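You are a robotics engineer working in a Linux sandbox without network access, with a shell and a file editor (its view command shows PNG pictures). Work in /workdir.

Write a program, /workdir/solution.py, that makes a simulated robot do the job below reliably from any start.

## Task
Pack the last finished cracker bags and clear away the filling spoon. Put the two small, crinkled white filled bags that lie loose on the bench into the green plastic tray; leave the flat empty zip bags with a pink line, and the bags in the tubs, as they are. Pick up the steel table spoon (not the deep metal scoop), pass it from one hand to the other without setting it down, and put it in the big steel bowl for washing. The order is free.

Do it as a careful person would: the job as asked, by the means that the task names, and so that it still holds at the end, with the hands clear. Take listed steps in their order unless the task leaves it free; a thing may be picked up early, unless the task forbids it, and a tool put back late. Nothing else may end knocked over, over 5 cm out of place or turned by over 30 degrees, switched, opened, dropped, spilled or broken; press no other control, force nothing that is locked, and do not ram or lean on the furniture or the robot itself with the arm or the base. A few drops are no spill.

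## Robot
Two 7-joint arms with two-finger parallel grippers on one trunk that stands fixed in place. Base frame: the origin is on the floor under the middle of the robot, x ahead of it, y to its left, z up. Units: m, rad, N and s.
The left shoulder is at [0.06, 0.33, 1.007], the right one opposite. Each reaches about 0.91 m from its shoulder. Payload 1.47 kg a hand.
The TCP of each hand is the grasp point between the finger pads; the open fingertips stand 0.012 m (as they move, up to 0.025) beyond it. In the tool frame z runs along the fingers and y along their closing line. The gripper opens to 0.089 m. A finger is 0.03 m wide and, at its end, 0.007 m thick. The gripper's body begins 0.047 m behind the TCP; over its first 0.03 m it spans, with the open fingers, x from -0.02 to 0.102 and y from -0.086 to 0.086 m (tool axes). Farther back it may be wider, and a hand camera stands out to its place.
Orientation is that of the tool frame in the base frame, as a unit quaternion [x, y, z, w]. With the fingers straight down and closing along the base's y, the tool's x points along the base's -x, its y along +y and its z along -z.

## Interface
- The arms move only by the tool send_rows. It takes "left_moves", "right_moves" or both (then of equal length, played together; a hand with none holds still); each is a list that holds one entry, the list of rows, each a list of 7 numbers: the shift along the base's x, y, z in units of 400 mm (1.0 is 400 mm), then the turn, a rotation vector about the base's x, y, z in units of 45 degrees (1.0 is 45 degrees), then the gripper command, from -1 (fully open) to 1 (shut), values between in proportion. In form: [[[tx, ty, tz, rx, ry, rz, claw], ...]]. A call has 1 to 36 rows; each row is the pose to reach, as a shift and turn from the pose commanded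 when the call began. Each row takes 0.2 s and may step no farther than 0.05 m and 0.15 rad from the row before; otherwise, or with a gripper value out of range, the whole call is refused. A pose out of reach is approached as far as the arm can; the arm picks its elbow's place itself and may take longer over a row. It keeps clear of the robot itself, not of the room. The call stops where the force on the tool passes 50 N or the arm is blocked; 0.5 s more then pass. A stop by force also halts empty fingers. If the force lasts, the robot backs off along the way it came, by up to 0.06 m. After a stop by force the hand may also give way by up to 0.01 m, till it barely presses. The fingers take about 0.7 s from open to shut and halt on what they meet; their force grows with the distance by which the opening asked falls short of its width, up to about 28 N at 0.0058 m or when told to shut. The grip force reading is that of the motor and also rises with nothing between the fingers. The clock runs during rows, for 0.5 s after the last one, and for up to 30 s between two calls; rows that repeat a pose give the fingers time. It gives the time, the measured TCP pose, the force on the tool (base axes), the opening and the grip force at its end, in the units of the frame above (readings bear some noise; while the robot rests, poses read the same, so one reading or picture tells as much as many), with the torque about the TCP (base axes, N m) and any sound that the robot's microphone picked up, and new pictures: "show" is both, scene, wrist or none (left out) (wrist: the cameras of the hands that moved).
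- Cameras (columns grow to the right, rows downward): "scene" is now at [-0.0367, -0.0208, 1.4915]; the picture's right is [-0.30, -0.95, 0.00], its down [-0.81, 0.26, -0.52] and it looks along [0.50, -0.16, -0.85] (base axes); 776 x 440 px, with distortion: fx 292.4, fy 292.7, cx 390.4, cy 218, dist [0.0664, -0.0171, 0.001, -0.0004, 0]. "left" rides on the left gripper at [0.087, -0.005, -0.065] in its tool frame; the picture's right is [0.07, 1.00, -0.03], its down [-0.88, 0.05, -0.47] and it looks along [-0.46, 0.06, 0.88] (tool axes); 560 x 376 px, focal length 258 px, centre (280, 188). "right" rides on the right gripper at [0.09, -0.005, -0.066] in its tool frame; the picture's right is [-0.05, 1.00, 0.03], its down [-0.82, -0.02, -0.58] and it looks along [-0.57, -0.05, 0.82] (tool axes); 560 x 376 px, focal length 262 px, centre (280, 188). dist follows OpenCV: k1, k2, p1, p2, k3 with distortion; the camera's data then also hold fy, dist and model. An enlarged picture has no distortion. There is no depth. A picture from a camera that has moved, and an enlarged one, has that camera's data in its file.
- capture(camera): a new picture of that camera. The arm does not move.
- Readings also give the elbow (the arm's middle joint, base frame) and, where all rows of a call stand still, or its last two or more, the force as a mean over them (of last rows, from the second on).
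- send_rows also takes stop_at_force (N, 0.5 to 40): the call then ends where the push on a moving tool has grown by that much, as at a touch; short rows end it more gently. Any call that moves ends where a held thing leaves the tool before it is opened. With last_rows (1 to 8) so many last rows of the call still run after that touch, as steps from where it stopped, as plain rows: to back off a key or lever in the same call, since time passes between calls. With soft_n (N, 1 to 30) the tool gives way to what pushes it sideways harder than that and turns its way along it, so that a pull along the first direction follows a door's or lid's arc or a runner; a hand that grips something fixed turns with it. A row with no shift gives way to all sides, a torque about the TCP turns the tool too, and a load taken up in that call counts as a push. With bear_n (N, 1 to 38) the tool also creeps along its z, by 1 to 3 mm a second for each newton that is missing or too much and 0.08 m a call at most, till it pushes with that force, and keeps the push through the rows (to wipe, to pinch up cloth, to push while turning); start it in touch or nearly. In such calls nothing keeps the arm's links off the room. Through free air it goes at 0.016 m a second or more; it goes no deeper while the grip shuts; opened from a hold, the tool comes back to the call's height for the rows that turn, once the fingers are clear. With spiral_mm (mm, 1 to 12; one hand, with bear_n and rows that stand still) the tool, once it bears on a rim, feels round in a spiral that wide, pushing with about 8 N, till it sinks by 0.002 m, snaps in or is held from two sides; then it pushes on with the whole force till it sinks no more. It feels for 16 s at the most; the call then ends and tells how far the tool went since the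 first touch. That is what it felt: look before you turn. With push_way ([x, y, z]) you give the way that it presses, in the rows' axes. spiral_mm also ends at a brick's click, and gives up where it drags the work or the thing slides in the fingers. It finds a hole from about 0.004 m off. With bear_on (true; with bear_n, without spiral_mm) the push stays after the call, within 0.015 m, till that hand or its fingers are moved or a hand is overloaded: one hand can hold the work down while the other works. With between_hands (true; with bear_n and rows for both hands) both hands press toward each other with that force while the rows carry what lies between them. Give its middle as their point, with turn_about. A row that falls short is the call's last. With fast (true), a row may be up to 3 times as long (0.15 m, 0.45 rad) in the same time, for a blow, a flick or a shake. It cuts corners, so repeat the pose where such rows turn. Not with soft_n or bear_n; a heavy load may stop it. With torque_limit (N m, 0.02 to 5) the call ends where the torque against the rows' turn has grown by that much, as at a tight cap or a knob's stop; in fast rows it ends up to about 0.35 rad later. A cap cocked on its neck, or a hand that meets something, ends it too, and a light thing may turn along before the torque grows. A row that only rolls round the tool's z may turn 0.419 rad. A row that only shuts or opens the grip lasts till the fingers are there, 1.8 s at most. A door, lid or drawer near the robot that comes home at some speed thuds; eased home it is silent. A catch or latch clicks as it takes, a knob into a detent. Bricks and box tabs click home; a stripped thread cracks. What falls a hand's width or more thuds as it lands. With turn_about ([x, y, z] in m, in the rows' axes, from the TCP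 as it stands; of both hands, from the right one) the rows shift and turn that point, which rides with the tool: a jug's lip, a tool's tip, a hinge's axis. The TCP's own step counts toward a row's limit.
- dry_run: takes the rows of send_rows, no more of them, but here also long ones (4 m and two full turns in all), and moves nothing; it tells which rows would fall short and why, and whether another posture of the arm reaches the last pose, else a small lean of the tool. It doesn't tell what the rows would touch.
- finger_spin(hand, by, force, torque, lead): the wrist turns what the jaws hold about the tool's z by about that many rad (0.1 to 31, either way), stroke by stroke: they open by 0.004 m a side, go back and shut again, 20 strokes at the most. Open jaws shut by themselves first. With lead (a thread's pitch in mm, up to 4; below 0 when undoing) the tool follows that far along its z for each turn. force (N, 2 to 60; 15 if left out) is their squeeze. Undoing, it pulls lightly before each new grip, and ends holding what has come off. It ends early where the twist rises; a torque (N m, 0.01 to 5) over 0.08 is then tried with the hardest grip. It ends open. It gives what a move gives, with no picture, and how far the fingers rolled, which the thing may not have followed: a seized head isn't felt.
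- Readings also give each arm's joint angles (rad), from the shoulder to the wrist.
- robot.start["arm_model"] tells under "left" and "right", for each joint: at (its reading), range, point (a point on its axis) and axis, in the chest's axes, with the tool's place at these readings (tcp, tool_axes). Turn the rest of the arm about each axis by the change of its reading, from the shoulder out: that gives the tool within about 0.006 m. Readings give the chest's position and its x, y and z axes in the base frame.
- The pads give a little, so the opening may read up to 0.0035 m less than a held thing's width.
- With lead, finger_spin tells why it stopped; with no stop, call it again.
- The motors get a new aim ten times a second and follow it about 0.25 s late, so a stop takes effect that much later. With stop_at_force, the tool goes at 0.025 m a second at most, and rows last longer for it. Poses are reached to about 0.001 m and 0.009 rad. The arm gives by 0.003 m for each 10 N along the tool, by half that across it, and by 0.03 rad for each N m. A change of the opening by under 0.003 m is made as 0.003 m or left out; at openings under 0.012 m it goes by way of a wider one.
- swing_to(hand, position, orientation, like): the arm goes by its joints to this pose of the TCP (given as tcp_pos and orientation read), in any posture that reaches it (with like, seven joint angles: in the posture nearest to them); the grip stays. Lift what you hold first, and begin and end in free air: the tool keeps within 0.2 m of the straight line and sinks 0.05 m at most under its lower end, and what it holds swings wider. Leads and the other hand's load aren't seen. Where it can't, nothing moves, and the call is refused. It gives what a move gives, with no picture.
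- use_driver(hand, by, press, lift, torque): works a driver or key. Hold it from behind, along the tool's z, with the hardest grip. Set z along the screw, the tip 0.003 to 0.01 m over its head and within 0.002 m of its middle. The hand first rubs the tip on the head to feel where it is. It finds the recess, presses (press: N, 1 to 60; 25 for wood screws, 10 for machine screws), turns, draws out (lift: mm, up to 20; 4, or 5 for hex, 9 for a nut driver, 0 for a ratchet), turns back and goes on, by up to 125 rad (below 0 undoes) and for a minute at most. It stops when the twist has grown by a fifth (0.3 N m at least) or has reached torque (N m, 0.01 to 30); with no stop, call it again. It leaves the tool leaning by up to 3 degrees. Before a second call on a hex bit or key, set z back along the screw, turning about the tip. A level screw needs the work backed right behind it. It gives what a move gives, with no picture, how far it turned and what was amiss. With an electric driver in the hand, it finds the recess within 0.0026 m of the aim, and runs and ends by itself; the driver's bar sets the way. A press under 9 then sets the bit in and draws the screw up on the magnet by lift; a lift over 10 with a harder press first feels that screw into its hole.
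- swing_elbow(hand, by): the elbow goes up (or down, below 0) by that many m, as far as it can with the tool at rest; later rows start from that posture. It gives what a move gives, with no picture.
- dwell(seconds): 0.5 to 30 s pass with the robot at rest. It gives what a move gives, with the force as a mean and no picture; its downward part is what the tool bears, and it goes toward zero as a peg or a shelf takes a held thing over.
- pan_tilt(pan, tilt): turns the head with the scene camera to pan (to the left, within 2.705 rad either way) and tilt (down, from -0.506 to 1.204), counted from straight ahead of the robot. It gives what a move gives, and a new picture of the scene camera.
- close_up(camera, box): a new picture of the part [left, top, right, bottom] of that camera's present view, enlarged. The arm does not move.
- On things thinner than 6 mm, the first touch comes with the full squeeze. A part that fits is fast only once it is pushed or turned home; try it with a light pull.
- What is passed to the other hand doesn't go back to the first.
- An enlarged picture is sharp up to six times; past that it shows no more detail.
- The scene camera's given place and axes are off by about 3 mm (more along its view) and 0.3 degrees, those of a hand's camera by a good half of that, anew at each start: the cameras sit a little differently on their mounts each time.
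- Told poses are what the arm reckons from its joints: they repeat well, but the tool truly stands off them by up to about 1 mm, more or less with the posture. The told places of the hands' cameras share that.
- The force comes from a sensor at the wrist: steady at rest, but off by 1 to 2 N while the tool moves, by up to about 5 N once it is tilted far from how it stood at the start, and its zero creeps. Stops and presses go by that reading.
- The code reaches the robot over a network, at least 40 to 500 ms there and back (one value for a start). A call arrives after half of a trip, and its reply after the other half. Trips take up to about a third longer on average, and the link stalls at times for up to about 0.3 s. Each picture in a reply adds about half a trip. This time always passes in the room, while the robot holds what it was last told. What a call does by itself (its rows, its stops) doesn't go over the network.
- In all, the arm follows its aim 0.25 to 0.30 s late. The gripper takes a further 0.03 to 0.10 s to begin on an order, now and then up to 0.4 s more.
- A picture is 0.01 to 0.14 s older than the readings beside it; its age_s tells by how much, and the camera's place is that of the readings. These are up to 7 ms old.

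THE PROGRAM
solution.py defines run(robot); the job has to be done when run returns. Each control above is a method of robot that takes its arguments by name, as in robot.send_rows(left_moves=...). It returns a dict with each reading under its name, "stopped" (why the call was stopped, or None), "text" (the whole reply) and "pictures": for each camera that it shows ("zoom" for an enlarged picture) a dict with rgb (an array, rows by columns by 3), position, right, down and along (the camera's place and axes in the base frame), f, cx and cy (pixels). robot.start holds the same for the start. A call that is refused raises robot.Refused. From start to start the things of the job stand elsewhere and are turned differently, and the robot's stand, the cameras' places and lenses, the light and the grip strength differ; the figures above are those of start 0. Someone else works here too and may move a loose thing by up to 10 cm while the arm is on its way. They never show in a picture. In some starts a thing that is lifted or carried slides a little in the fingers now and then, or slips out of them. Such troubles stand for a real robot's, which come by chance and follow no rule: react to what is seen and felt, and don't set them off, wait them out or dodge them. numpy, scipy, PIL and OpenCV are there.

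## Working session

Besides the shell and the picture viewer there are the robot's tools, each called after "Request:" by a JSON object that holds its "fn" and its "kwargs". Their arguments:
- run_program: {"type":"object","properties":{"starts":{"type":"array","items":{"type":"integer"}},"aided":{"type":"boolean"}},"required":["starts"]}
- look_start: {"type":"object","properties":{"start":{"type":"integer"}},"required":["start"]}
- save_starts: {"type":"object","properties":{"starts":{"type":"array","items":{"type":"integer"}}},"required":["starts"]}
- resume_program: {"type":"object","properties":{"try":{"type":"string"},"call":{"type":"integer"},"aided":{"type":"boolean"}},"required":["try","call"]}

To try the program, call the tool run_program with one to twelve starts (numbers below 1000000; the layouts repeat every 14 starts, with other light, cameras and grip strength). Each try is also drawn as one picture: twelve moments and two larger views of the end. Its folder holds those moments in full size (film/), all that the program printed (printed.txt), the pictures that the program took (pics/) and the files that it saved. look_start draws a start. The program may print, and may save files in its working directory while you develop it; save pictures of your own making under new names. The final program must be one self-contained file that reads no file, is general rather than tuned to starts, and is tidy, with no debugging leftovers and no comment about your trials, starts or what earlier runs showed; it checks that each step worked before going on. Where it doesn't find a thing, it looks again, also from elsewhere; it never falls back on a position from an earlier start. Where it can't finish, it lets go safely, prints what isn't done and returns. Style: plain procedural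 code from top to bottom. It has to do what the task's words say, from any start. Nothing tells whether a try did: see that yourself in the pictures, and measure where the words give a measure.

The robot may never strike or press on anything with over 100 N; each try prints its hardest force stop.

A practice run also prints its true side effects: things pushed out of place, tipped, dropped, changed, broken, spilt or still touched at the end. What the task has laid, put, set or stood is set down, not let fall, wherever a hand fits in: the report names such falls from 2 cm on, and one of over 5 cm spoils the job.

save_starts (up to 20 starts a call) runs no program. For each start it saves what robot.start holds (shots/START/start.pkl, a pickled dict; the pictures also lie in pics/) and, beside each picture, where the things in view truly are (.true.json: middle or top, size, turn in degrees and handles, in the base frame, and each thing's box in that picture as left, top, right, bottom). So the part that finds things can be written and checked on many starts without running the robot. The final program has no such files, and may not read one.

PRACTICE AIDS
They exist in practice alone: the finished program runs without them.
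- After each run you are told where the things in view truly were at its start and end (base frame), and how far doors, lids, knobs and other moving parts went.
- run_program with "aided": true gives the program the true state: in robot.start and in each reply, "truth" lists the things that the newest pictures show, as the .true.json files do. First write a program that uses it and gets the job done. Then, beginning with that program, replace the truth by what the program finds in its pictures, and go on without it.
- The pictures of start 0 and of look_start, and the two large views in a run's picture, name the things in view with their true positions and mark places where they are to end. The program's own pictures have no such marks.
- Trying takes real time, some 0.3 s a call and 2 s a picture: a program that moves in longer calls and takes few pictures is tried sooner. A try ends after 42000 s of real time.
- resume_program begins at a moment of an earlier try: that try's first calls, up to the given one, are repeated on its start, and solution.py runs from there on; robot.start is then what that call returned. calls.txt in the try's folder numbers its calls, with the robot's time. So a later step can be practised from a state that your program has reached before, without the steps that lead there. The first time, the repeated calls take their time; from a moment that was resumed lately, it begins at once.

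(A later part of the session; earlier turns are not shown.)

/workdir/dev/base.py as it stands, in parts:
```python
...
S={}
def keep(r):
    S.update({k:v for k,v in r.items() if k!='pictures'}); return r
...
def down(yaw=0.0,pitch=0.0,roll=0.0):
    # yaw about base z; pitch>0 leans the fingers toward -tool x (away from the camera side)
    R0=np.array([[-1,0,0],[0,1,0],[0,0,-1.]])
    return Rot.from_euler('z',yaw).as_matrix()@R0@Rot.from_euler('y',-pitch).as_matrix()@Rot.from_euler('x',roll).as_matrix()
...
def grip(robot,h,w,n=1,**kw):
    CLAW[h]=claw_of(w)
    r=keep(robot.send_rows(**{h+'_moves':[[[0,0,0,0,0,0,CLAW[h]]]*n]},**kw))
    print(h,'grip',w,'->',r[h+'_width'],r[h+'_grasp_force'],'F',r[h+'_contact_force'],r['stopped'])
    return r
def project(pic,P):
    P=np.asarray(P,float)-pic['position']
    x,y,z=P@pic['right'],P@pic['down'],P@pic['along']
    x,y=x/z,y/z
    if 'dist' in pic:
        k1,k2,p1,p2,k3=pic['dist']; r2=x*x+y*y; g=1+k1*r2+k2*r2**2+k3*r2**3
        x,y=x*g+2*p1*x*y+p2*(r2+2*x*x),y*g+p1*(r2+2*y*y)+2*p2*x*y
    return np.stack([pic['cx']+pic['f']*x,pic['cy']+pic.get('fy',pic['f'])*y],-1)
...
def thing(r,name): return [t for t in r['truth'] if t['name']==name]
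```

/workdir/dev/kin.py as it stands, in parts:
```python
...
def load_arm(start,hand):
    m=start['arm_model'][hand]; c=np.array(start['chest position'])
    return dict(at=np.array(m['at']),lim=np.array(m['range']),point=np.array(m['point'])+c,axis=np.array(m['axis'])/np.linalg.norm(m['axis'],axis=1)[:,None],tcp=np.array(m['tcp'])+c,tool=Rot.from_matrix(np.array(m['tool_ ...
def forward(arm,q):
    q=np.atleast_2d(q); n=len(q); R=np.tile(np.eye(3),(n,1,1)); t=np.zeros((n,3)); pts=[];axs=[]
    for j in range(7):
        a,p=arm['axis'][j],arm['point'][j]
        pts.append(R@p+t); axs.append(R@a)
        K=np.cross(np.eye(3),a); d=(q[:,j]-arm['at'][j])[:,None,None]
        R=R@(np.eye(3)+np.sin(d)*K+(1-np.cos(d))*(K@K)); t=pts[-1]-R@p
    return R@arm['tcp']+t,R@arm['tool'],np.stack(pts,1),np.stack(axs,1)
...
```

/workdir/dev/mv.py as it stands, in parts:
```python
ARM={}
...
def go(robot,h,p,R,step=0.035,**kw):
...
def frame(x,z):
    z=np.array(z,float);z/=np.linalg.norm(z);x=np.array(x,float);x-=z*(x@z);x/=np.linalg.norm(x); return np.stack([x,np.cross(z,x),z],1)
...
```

View /tmp/m.png

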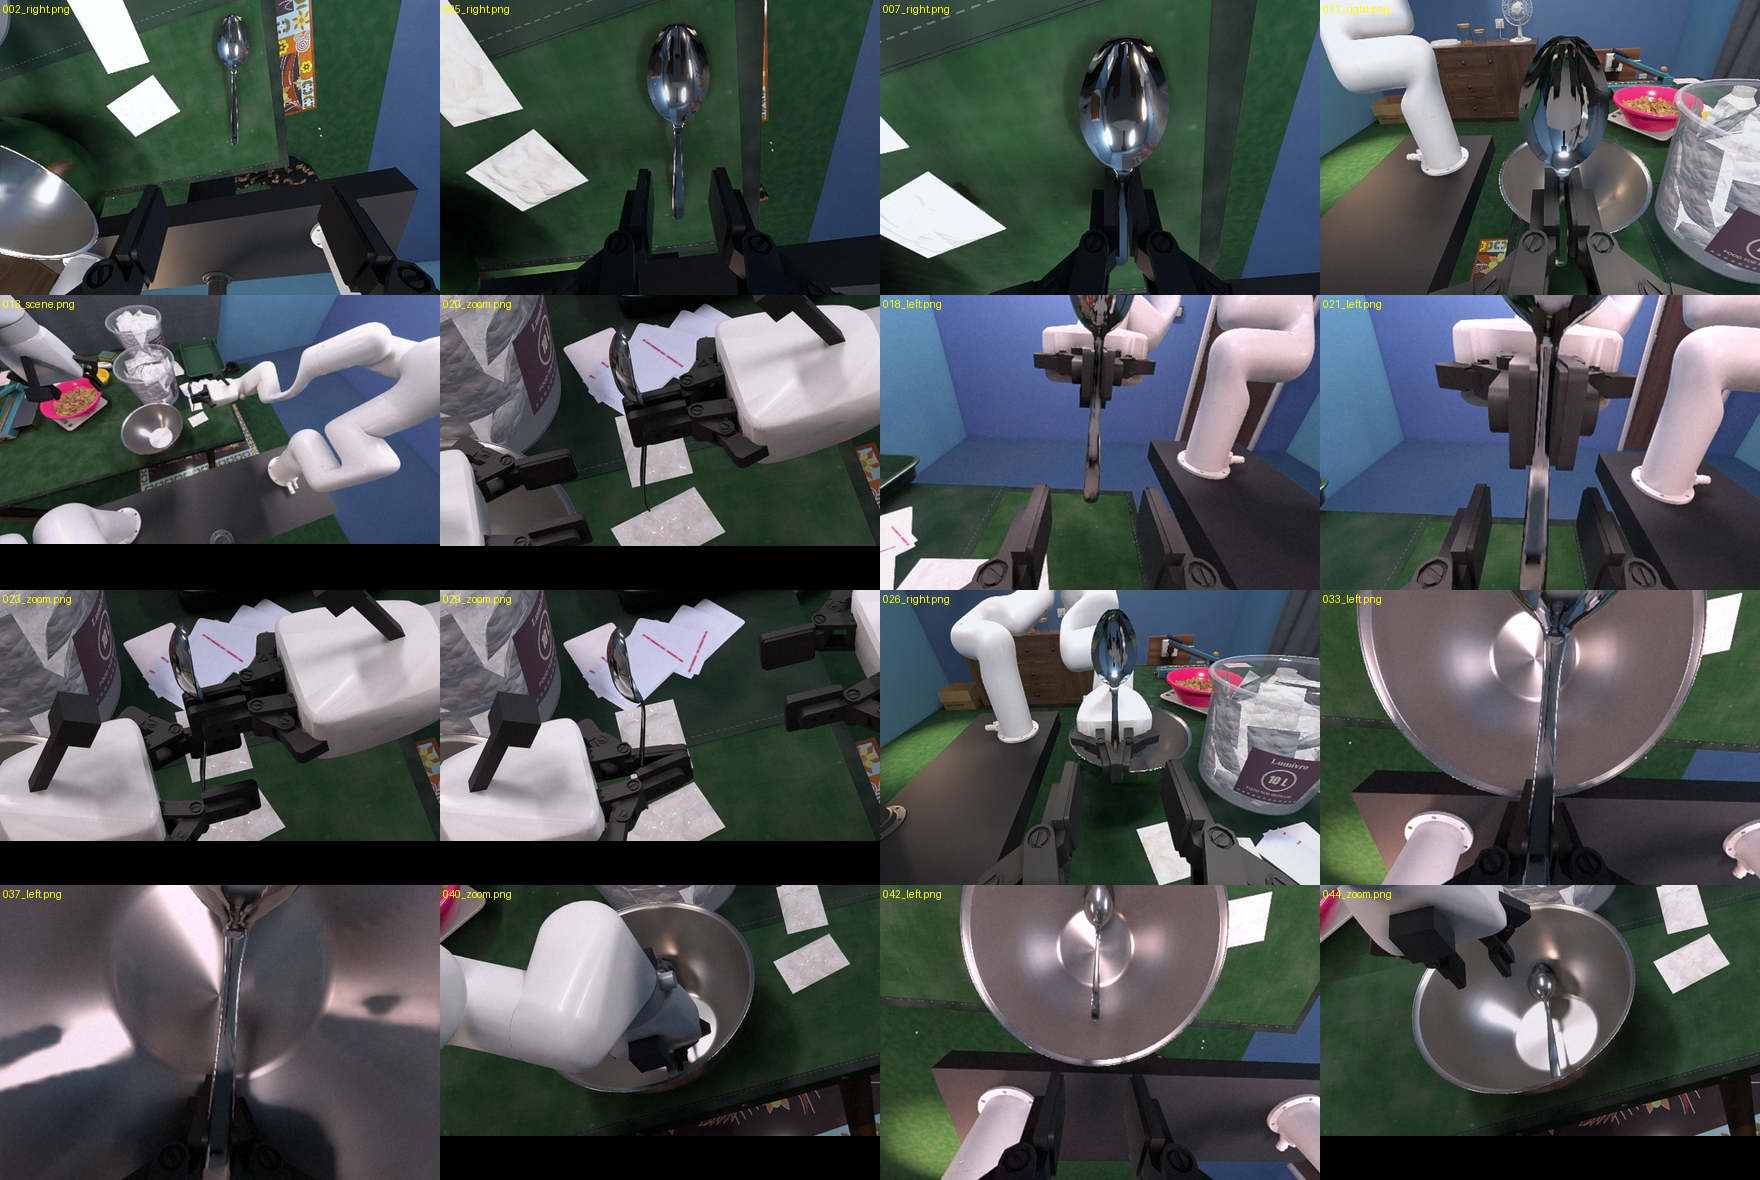

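```bash
cd /workdir/dev; cat > e3.py <<'E'
def run(robot):
    st=keep(robot.start)
    for h in ('left','right'): ARM[h]=load_arm(st,h)
    r=go(robot,'left',[0.25,0.78,1.12],down(0.9+0.5),show='both')
    print([t for t in r['truth'] if 'mixed' not in t['name']])
    b=thing(r,'mixing bowl')[0]; C=np.array(b['top']); C[2]-=0.004
    u=np.array([0.06,0.33,0])-C; u[2]=0; u/=np.linalg.norm(u); tan=np.cross([0,0,1],u)
    z=np.array([0,0,-1.])-0.2*u
    R=frame(tan,z); G=C+0.122*u+[0,0,0.125-0.012]
    grip(robot,'left',0.05)
    go(robot,'left',G-R[:,2]*0.2,R,show='wrist')
    go(robot,'left',G-R[:,2]*0.06,R,show='wrist')
    go(robot,'left',G,R,step=0.015,show='wrist')
    keep(robot.dwell(seconds=0.5)); print(S['left_mean force'],S['left_ft_torque'])
    grip(robot,'left',0.02); grip(robot,'left',0.0,n=3,show='wrist'); print(thing(S,'steel mixing bowl'),thing(S,'mixing bowl'))
    go(robot,'left',G+[0,0,0.04],R,step=0.008,show='wrist'); print(thing(S,'steel mixing bowl'),thing(S,'mixing bowl'))
    keep(robot.dwell(seconds=1)); print(S['left_mean force'],S['left_ft_torque'],S['left_width'])
    P=np.array([0.22,0.66,G[2]+0.08])
    go(robot,'left',P,R,step=0.02,show='both'); print(thing(S,'steel mixing bowl'),thing(S,'mixing bowl'))
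    R2=Rot.from_euler('z',-1.6).as_matrix()@R
    go(robot,'left',[0.25,0.60,G[2]+0.1],R2,step=0.02,show='both'); print(thing(S,'steel mixing bowl'),thing(S,'mixing bowl'))
    keep(robot.dwell(seconds=20)); print(S['left_mean force'],S['left_ft_torque'],S['left_width'])
    go(robot,'left',P,R,step=0.02,show='both'); print(thing(S,'steel mixing bowl'),thing(S,'mixing bowl'))
    go(robot,'left',G+[0,0,0.04],R,step=0.02,show='wrist'); print(thing(S,'steel mixing bowl'),thing(S,'mixing bowl'))
    go(robot,'left',G-[0,0,0.01],R,step=0.008,stop_at_force=3,show='wrist'); print(thing(S,'steel mixing bowl'),thing(S,'mixing bowl'))
    grip(robot,'left',0.05,n=3)
    go(robot,'left',G-R[:,2]*0.15,R,show='wrist')
E
cat base.py kin.py mv.py e3.py > ../solution.py
```

```text
(no output)
```

Request:
{"fn": "run_program", "kwargs": {"starts": [10], "aided": true}}

```text
start 10: the program ran to its end; ended at 88 s after 21 calls; force stops 0; side effects: none; picture: runs/005_start10/film.png
truly, at the start (base frame, m): fresh cracker bag middle [0.228, 0.648, 0.739], turned 93.0 degrees; green tray top [0.581, 0.376, 0.733], turned -41.0 degrees; fresh cracker bag middle [0.368, 0.693, 0.739], turned 72.0 degrees; spoon middle [0.178, 0.83, 0.738], turned 47.0 degrees
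truly, at the end (base frame, m): fresh cracker bag middle [0.228, 0.648, 0.739], turned 93.0 degrees; green tray top [0.581, 0.376, 0.733], turned -41.0 degrees; fresh cracker bag middle [0.368, 0.693, 0.739], turned 72.0 degrees; spoon middle [0.178, 0.83, 0.738], turned 47.0 degrees; mixing bowl top [0.441, 0.982, 0.733], turned -30.0 degrees; mixed cracker bag middle [0.516, 0.808, 0.895], turned -117.0 degrees; mixed cracker bag middle [0.544, 0.751, 0.927], turned 114.0 degrees; mixed cracker bag middle [0.564, 0.777, 0.917], turned -131.0 degrees; mixed cracker bag middle [0.511, 0.732, 0.882], turned -81.0 degrees; mixed cracker bag middle [0.574, 0.847, 0.918], turned -151.0 degrees; mixed cracker bag middle [0.516, 0.791, 0.83], turned -124.0 degrees; mixed cracker bag middle [0.563, 0.847, 0.86], turned -164.0 degrees; steel mixing bowl middle [0.441, 0.982, 0.792], turned -30.0 degrees; mixed cracker bag middle [0.605, 0.818, 0.923], turned 148.0 degrees; mixed cracker bag middle [0.552, 0.681, 0.909], turned 20.0 degrees; mixed cracker bag middle [0.589, 0.728, 0.916], turned -37.0 degrees
owl', 'centre': [0.285, 0.765, 0.871], 'size': [0.26, 0.256, 0.125], 'yaw': -29.0, 'tilt': 1, 'foot_top_z': [0.804, 0.938]}] [{'name': 'mixing bowl', 'top': [0.284, 0.765, 0.813], 'size': [0.089, 0.089], 'yaw': -29.0}]
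left go [0.25  0.6   0.942] way -1 ik 0.0 2.66 err [-0.0003 -0.0007 -0.0004] 0.007 stop  F [0.1, -0.3, -3.5] w 0.0139 
      q [-1.847, -0.579, 0.675, 2.522, 0.59, 1.211, 2.648] pred [-1.84 -0.58  0.68  2.52  0.58  1.21  2.66]
[{'name': 'steel mixing bowl', 'centre': [0.355, 0.531, 0.886], 'size': [0.26, 0.256, 0.125], 'yaw': -121.0, 'tilt': 2, 'foot_top_z': [0.819, 0.953]}] [{'name': 'mixing bowl', 'top': [0.356, 0.532, 0.828], 'size': [0.089, 0.089], 'yaw': -121.0}]
[0.01, -0.24, -3.38] [0.27, 0.38, 0.02] 0.0139
left go [0.22  0.66  0.922] way 1 ik 0.0 2.53 err [0.0003 0.0004 0.0001] 0.011 stop  F [-0.5, 0.2, -3.2] w 0.0065 
      q [-1.042, -0.438, -0.087, 2.66, -0.03, 0.716, -1.635] pred [-1.05 -0.44 -0.08  2.66 -0.03  0.72 -1.63]
[{'name': 'steel mixing bowl', 'centre': [0.274, 0.749, 0.821], 'size': [0.26, 0.256, 0.125], 'yaw': -30.0, 'tilt': 16, 'foot_top_z': [0.721, 0.922]}] [{'name': 'mixing bowl', 'top': [0.264, 0.737, 0.765], 'size': [0.089, 0.089], 'yaw': -30.0}]
left go [0.375 0.875 0.882] way 0 ik 0.0 1.63 err [ 0.0001 -0.0001  0.0027] 0.019 stop  F [-1.5, -2.4, 3.3] w 0.0068 
      q [-0.979, 0.471, -0.082, 1.717, 0.066, 0.744, -1.613] pred [-1.    0.48 -0.06  1.7   0.04  0.76 -1.59]
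[{'name': 'steel mixing bowl', 'centre': [0.437, 0.975, 0.797], 'size': [0.26, 0.256, 0.125], 'yaw': -30.0, 'tilt': 7, 'foot_top_z': [0.718, 0.876]}] [{'name': 'mixing bowl', 'top': [0.433, 0.969, 0.739], 'size': [0.089, 0.089], 'yaw': -30.0}]
left go [0.375 0.875 0.832] way 0 ik 0.0 1.61 err [-0.0001  0.0008  0.0331] 0.019 stop stopped in row 4 (left hand): the force on the tool changed by as much F [-0.5, 0.4, 1.0] w 0.0077 
      q [-0.976, 0.497, -0.082, 1.738, 0.063, 0.691, -1.609] pred [-0.98  0.56 -0.08  1.74  0.07  0.65 -1.61]
[{'name': 'steel mixing bowl', 'centre': [0.441, 0.983, 0.792], 'size': [0.26, 0.256, 0.125], 'yaw': -30.0, 'tilt': 0, 'foot_top_z': [0.729, 0.855]}] [{'name': 'mixing bowl', 'top': [0.441, 0.982, 0.734], 'size': [0.089, 0.089], 'yaw': -30.0}]
left grip 0.05 -> 0.0499 0.2 F [-0.3, 0.3, 0.1] None
left go [0.36  0.85  0.989] way 0 ik 0.0 1.6 err [-0.0001 -0.0003  0.0002] 0.005 stop  F [-0.3, 0.1, 0.7] w 0.0505 
      q [-0.956, 0.278, -0.101, 1.686, 0.03, 0.979, -1.587] pred [-0.96  0.28 -0.1   1.68  0.03  0.98 -1.59]
```

```bash
cd /workdir/runs; d=$(ls -d */ | tail -1); echo $d; cut -c1-330 $d/printed.txt | head -30; ls $d/pics/*.png | xargs -n1 basename | tr '\n' ' '
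```

```text
005_start10/
left go [0.25 0.78 1.12] way 1 ik 0.0 2.92 err [ 0.     -0.0007  0.0006] 0.001 stop  F [-0.4, -0.1, -0.1] w 0.0887 
      q [-1.007, 0.054, -0.169, 1.538, 0.009, 1.55, -2.92] pred [-1.12  0.05 -0.05  1.54  0.    1.55 -2.92]
[{'name': 'green tray', 'top': [0.581, 0.376, 0.733], 'size': [0.317, 0.217], 'yaw': -41.0}, {'name': 'fresh cracker bag', 'centre': [0.368, 0.693, 0.739], 'size': [0.062, 0.092, 0.02], 'yaw': 72.0, 'tilt': 0, 'foot_top_z': [0.729, 0.749]}, {'name': 'spoon', 'centre': [0.178, 0.83, 0.738], 'size': [0.189, 0.039, 0.018], 'yaw': 4
left grip 0.05 -> 0.0499 0.0 F [-0.2, 0.1, 0.0] None
left go [0.355 0.841 1.038] way 0 ik 0.0 2.78 err [-0.0001  0.0009 -0.0005] 0.004 stop  F [-0.5, 0.0, -0.1] w 0.0499 
      q [-0.991, 0.227, -0.065, 1.613, 0.017, 1.103, -1.578] pred [-0.89  0.23 -0.18  1.61  0.05  1.11 -1.6 ]
left go [0.369 0.865 0.901] way 0 ik 0.0 1.59 err [ 0.0006 -0.0002  0.0015] 0.007 stop  F [-0.3, -0.1, 0.3] w 0.0499 
      q [-0.99, 0.417, -0.065, 1.738, 0.038, 0.789, -1.6] pred [-1.    0.42 -0.06  1.74  0.03  0.79 -1.59]
left go [0.375 0.875 0.842] way 0 ik 0.0 1.6 err [-0.0005 -0.0002 -0.0009] 0.003 stop  F [-0.2, 0.1, 0.2] w 0.0499 
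      q [-0.993, 0.543, -0.061, 1.733, 0.049, 0.672, -1.599] pred [-0.99  0.54 -0.06  1.74  0.05  0.67 -1.6 ]
[-0.16, 0.12, 0.0] [0.0, -0.03, -0.01]
left grip 0.02 -> 0.0201 0.1 F [-0.2, 0.3, 0.1] None
left grip 0.0 -> 0.0149 28.0 F [-1.6, 0.9, 0.8] None
[{'name': 'steel mixing bowl', 'centre': [0.438, 0.981, 0.792], 'size': [0.26, 0.256, 0.125], 'yaw': -28.0, 'tilt': 1, 'foot_top_z': [0.728, 0.857]}] [{'name': 'mixing bowl', 'top': [0.438, 0.981, 0.734], 'size': [0.089, 0.089], 'yaw': -28.0}]
left go [0.375 0.875 0.882] way 0 ik 0.0 1.6 err [ 0.0001 -0.0008 -0.0006] 0.01 stop  F [-0.1, 0.0, -3.4] w 0.0149 
      q [-0.991, 0.485, -0.063, 1.696, 0.04, 0.771, -1.604] pred [-0.99  0.48 -0.07  1.7   0.04  0.76 -1.6 ]
[{'name': 'steel mixing bowl', 'centre': [0.441, 0.978, 0.83], 'size': [0.26, 0.256, 0.125], 'yaw': -29.0, 'tilt': 2, 'foot_top_z': [0.762, 0.898]}] [{'name': 'mixing bowl', 'top': [0.439, 0.978, 0.772], 'size': [0.089, 0.089], 'yaw': -29.0}]
[-0.18, -0.08, -3.49] [-0.31, 0.19, -0.01] 0.0149
left go [0.22  0.66  0.922] way 0 ik 0.0 1.62 err [-0.0001  0.0004 -0.0006] 0.002 stop  F [0.0, 0.4, -3.4] w 0.0149 
      q [-1.045, -0.433, -0.082, 2.656, -0.03, 0.719, -1.625] pred [-1.03 -0.44 -0.1   2.66 -0.04  0.72 -1.62]
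[{'name': 'steel mixing bowl', 'centre': [0.285, 0.765, 0.871], 'size': [0.26, 0.256, 0.125], 'yaw': -29.0, 'tilt': 1, 'foot_top_z': [0.804, 0.938]}] [{'name': 'mixing bowl', 'top': [0.284, 0.765, 0.813], 'size': [0.089, 0.089], 'yaw': -29.0}]
left go [0.25  0.6   0.942] way -1 ik 0.0 2.66 err [-0.0003 -0.0007 -0.0004] 0.007 stop  F [0.1, -0.3, -3.5] w 0.0139 
      q [-1.847, -0.579, 0.675, 2.522, 0.59, 1.211, 2.648] pred [-1.84 -0.58  0.68  2.52  0.58  1.21  2.66]
[{'name': 'steel mixing bowl', 'centre': [0.355, 0.531, 0.886], 'size': [0.26, 0.256, 0.125], 'yaw': -121.0, 'tilt': 2, 'foot_top_z': [0.819, 0.953]}] [{'name': 'mixing bowl', 'top': [0.356, 0.532, 0.828], 'size': [0.089, 0.089], 'yaw': -121.0}]
[0.01, -0.24, -3.38] [0.27, 0.38, 0.02] 0.0139
left go [0.22  0.66  0.922] way 1 ik 0.0 2.53 err [0.0003 0.0004 0.0001] 0.011 stop  F [-0.5, 0.2, -3.2] w 0.0065 
      q [-1.042, -0.438, -0.087, 2.66, -0.03, 0.716, -1.635] pred [-1.05 -0.44 -0.08  2.66 -0.03  0.72 -1.63]
[{'name': 'steel mixing bowl', 'centre': [0.274, 0.749, 0.821], 'size': [0.26, 0.256, 0.125], 'yaw': -30.0, 'tilt': 16, 'foot_top_z': [0.721, 0.922]}] [{'name': 'mixing bowl', 'top': [0.264, 0.737, 0.765], 'size': [0.089, 0.089], 'yaw': -30.0}]
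left go [0.375 0.875 0.882] way 0 ik 0.0 1.63 err [ 0.0001 -0.0001  0.0027] 0.019 stop  F [-1.5, -2.4, 3.3] w 0.0068 
      q [-0.979, 0.471, -0.082, 1.717, 0.066, 0.744, -1.613] pred [-1.    0.48 -0.06  1.7   0.04  0.76 -1.59]
000_left.png 000_right.png 000_scene.png 001_left.png 001_scene.png 002_left.png 002_scene.png 004_left.png 006_left.png 007_left.png 011_left.png 012_left.png 015_left.png 015_scene.png 016_left.png 016_scene.png 017_left.png 017_scene.png 020_left.png 020_scene.png 021_left.png 021_scene.png 022_left.png 023_left.png 026_left.png 
```

```bash
cd /workdir/dev; cat > off.py <<'E'
import json,glob,os,pickle,numpy as np,cv2
from PIL import Image
from base import project
def load(png):
    d=json.load(open(png[:-4]+'.json')); d={k:(np.array(v) if isinstance(v,list) else v) for k,v in d.items()}
    d['rgb']=np.array(Image.open(png).convert('RGB')); d['name']=png; return d
def start(s): return pickle.load(open(f'/workdir/shots/{s}/start.pkl','rb'))
def truth(s):
    out={}
    for c in ['scene','left','right']:
        for t in json.load(open(f'/workdir/shots/{s}/pics/000_{c}.true.json'))['things']:
            out[(t['name'],tuple(t.get('centre',t.get('top'))))]=t
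    return list(out.values())
def ortho(pic,z,x0,y0,n,res,img=None):
    X,Y=np.meshgrid(x0+np.arange(n)*res,y0+np.arange(n)*res)
    uv=project(pic,np.stack([X,Y,np.full_like(X,z)],-1)).astype(np.float32)
    return cv2.remap(pic['rgb'] if img is None else img,uv[...,0],uv[...,1],cv2.INTER_LINEAR)
def save(a,f='/tmp/m.png'): Image.fromarray(a).save(f)
E
cat > t2.py <<'E'
from off import *
from scipy.optimize import minimize
from scipy import ndimage as ni
def prep(p):
    g=cv2.GaussianBlur(np.sqrt(p['rgb'].astype(np.float32)/255),(0,0),0.9)
    p['gx']=cv2.Sobel(g,cv2.CV_32F,1,0)/8;p['gy']=cv2.Sobel(g,cv2.CV_32F,0,1)/8
def score(pics,P):
    tot=0
    for p in pics:
        uv=project(p,P); t=np.roll(uv,-1,0)-np.roll(uv,1,0); t/=np.linalg.norm(t,axis=1)[:,None]
        u=uv.astype(np.float32)[None]
        gx=cv2.remap(p['gx'],u[...,0],u[...,1],cv2.INTER_LINEAR)[0];gy=cv2.remap(p['gy'],u[...,0],u[...,1],cv2.INTER_LINEAR)[0]
        n=np.linalg.norm(gx*t[:,1:]-gy*t[:,:1],axis=1);a=np.linalg.norm(gx*t[:,:1]+gy*t[:,1:],axis=1)
        tot+=np.mean(np.tanh(np.maximum(n-a,0)/0.05))
    return tot
th=np.linspace(0,2*np.pi,120,endpoint=False)
def circ(x): return np.stack([x[0]+x[3]*np.cos(th),x[1]+x[3]*np.sin(th),x[2]+0*th],1)
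def rect(x):
    a,b,r=x[3]/2,x[4]/2,0.025; pts=[]
    for k,(sx,sy) in enumerate([(1,1),(-1,1),(-1,-1),(1,-1)]):
        for t in np.linspace(0,np.pi/2,5): pts.append([sx*(a-r)+r*np.cos(t+k*np.pi/2),sy*(b-r)+r*np.sin(t+k*np.pi/2)])
    pts=np.array(pts+pts[:1]); s=np.r_[0,np.cumsum(np.linalg.norm(np.diff(pts,axis=0),axis=1))]; ss=np.linspace(0,s[-1],160,endpoint=False)
    u,v=np.interp(ss,s,pts[:,0]),np.interp(ss,s,pts[:,1]); c,s=np.cos(x[5]),np.sin(x[5])
    return np.stack([x[0]+c*u-s*v,x[1]+s*u+c*v,x[2]+0*u],1)
from scipy.optimize import differential_evolution as de
pics=[]
for s in (0,14):
    for c,p in start(s)['pictures'].items(): pics.append(p)
pics+=[load('/workdir/runs/003_start0/pics/002_zoom.png'),load('/workdir/runs/004_start0/pics/011_right.png'),load('/workdir/runs/004_start0/pics/026_right.png')]
for p in pics: prep(p)
res=[]
for name,f,b in [('bowl',circ,[(.37,.42),(.14,.19),(.83,.87),(.11,.14)]),('tub',circ,[(.57,.66),(.07,.17),(.93,1.03),(.10,.15)]),('tub2',circ,[(.85,1.0),(.0,.17),(.93,1.03),(.10,.15)]),('tubfoot',circ,[(.57,.66),(.07,.17),(.722,.726),(.08,.12)]),('tray',rect,[(.87,.92),(-.2,-.15),(.74,.80),(.3,.38),(.2,.27),(-.06,.03)])]:
    r=de(lambda x:-score(pics,f(x)),b,seed=1,maxiter=40,popsize=15,polish=False); print(name,np.round(r.x,4),r.fun); res.append(f(r.x))
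ims=[]
for p in [pics[0],pics[1],pics[2],pics[6],pics[7],pics[8]]:
    im=p['rgb'].copy()
    for P in res:
        ok=(P-p['position'])@p['along']>0.05
        for u,v in project(p,P[ok])[::2]: cv2.circle(im,(int(round(u)),int(round(v))),1,(255,0,0),-1)
    ims.append(cv2.resize(im,(600,400)))
save(np.vstack([np.hstack(ims[:3]),np.hstack(ims[3:])]))
E
python3 t2.py
```

```text
bowl [0.3951 0.1651 0.8421 0.1307] -5.080709856733982
tub [0.6596 0.1261 0.967  0.1269] -2.596986450488311
tub2 [0.9995 0.1424 0.9902 0.1415] -1.567117535430446
tubfoot [0.6595 0.1078 0.726  0.0801] -2.6489951289698475
tray [ 0.8939 -0.1746  0.7619  0.3448  0.2438 -0.031 ] -3.8168371124277694
```

View /tmp/m.png

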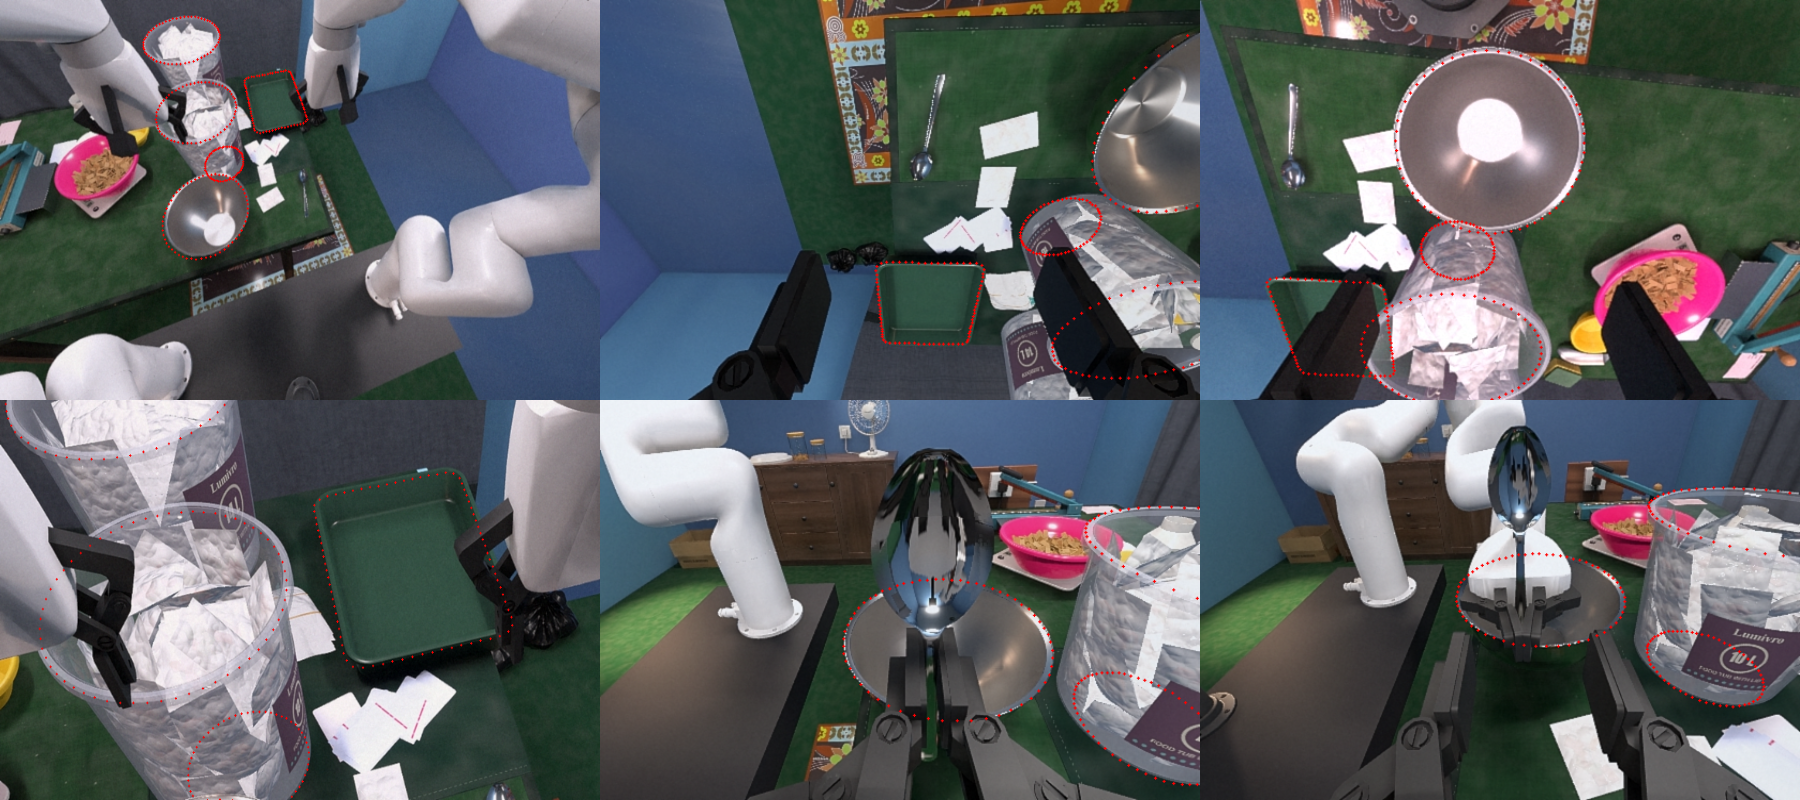

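```bash
cd /workdir/dev; cat > t3.py <<'E'
from off import *
from kin import *
import re
def tip(w): return np.interp(w,[0,0.03,0.045,0.06,0.075,0.089],[0.0245,0.025,0.0238,0.0212,0.0175,0.0125])
def hand_balls(w):
    t=tip(w); b=[]
    for s in (-1,1):
        y=w/2
        b+=[(x,s*(y+0.003),t-0.008,0.008) for x in (-0.008,0.008)]
        b+=[(x,s*(y+0.006),t-0.024,0.010) for x in (-0.006,0.006)]
        b+=[(0,s*(y+0.010),t-0.043,0.017),(0,s*(y+0.020),t-0.060,0.018),(0,s*(0.022+0.5*(y+0.02)),-0.075,0.022)]
        b+=[(0,s*0.026,-0.092,0.030),(0,s*0.018,-0.122,0.040)]
    b+=[(0,0,-0.06,0.02),(0,0,-0.16,0.043),(0,0,-0.20,0.045),(0.090,0,-0.070,0.021),(0.068,0,-0.095,0.012),(0.048,0,-0.115,0.012)]
    return np.array(b)
def arm_balls(arm,q,w):
    p,R,pts,axs=forward(arm,q); hb=hand_balls(w)
    C=[p[:,None]+hb[:,:3]@R.transpose(0,2,1)]; r=[hb[:,3]]
    top=pts[:,6]-0.09*R[:,:,2]
    for a,b,n,rad in [(top,pts[:,5],2,0.055),(pts[:,5],pts[:,3],6,0.07),(pts[:,3],pts[:,1],4,0.10)]:
        t=(np.arange(n)/n)[None,:,None]; C.append(a[:,None]*(1-t)+b[:,None]*t); r.append(np.full(n,rad))
    C.append(pts[:,1][:,None]-np.array([[0,0,0],[0,0,.1],[0,0,.2]])); r.append([0.10,0.075,0.07])
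    return np.concatenate(C,1),np.concatenate(r)
def draw(p,C,r):
    im=p['rgb'].copy(); d=(C-p['position'])@p['along']
    a=np.linspace(0,2*np.pi,20)
    for c,rr,dd in zip(C,r,d):
        v=c-p['position']; L=np.linalg.norm(v)
        if dd<rr+0.01 or L<0.04: continue
        e1=np.cross(v,p['right']);e1/=np.linalg.norm(e1);e2=np.cross(v/L,e1)
        ring=c+rr*(np.cos(a)[:,None]*e1+np.sin(a)[:,None]*e2)
        nn=(ring-p['position']); 
        if ((nn@p['along'])/np.linalg.norm(nn,axis=1)).min()<0.4: continue
        cv2.polylines(im,[project(p,ring).astype(np.int32)],True,(255,60,0),1)
    return cv2.resize(im,(776,440))
if __name__=='__main__':
    st=start(1); arms={h:load_arm(st,h) for h in ('left','right')}
    def both(ql,qr,wl,wr):
        a=arm_balls(arms['left'],[ql],wl);b=arm_balls(arms['right'],[qr],wr); return np.vstack([a[0][0],b[0][0]]),np.r_[a[1],b[1]]
    ims=[draw(st['pictures'][c],*both(st['left_joint angles'],st['right_joint angles'],.089,.089)) for c in ('scene','left')]
    D='/workdir/runs/004_start0/pics/'
    B=both([2.15,-1.131,-1.642,2.552,1.6,0.408,-2.986],[1.478,-0.597,-1.272,2.71,1.461,0.962,-2.559],.05,.007)
    ims+=[draw(load(D+'022_scene.png'),*B),draw(load(D+'023_zoom.png'),*B)]
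    B=both([1.112,-0.469,-0.419,1.909,-0.183,1.665,-2.423],[1.159,0.297,-0.515,2.197,0.232,0.696,-1.351],.089,.05)
    ims+=[draw(load('/workdir/runs/003_start0/pics/044_zoom.png'),*B)]
    B=both([2.15,-1.131,-1.642,2.552,1.6,0.408,-2.986],[1.126,-0.656,-1.316,2.731,1.077,1.148,-2.389],.0137,.05)
    ims+=[draw(load(D+'029_zoom.png'),*B)]
    save(np.vstack([np.hstack(ims[i:i+2]) for i in (0,2,4)]))
E
python3 t3.py
```

```text
(no output)
```

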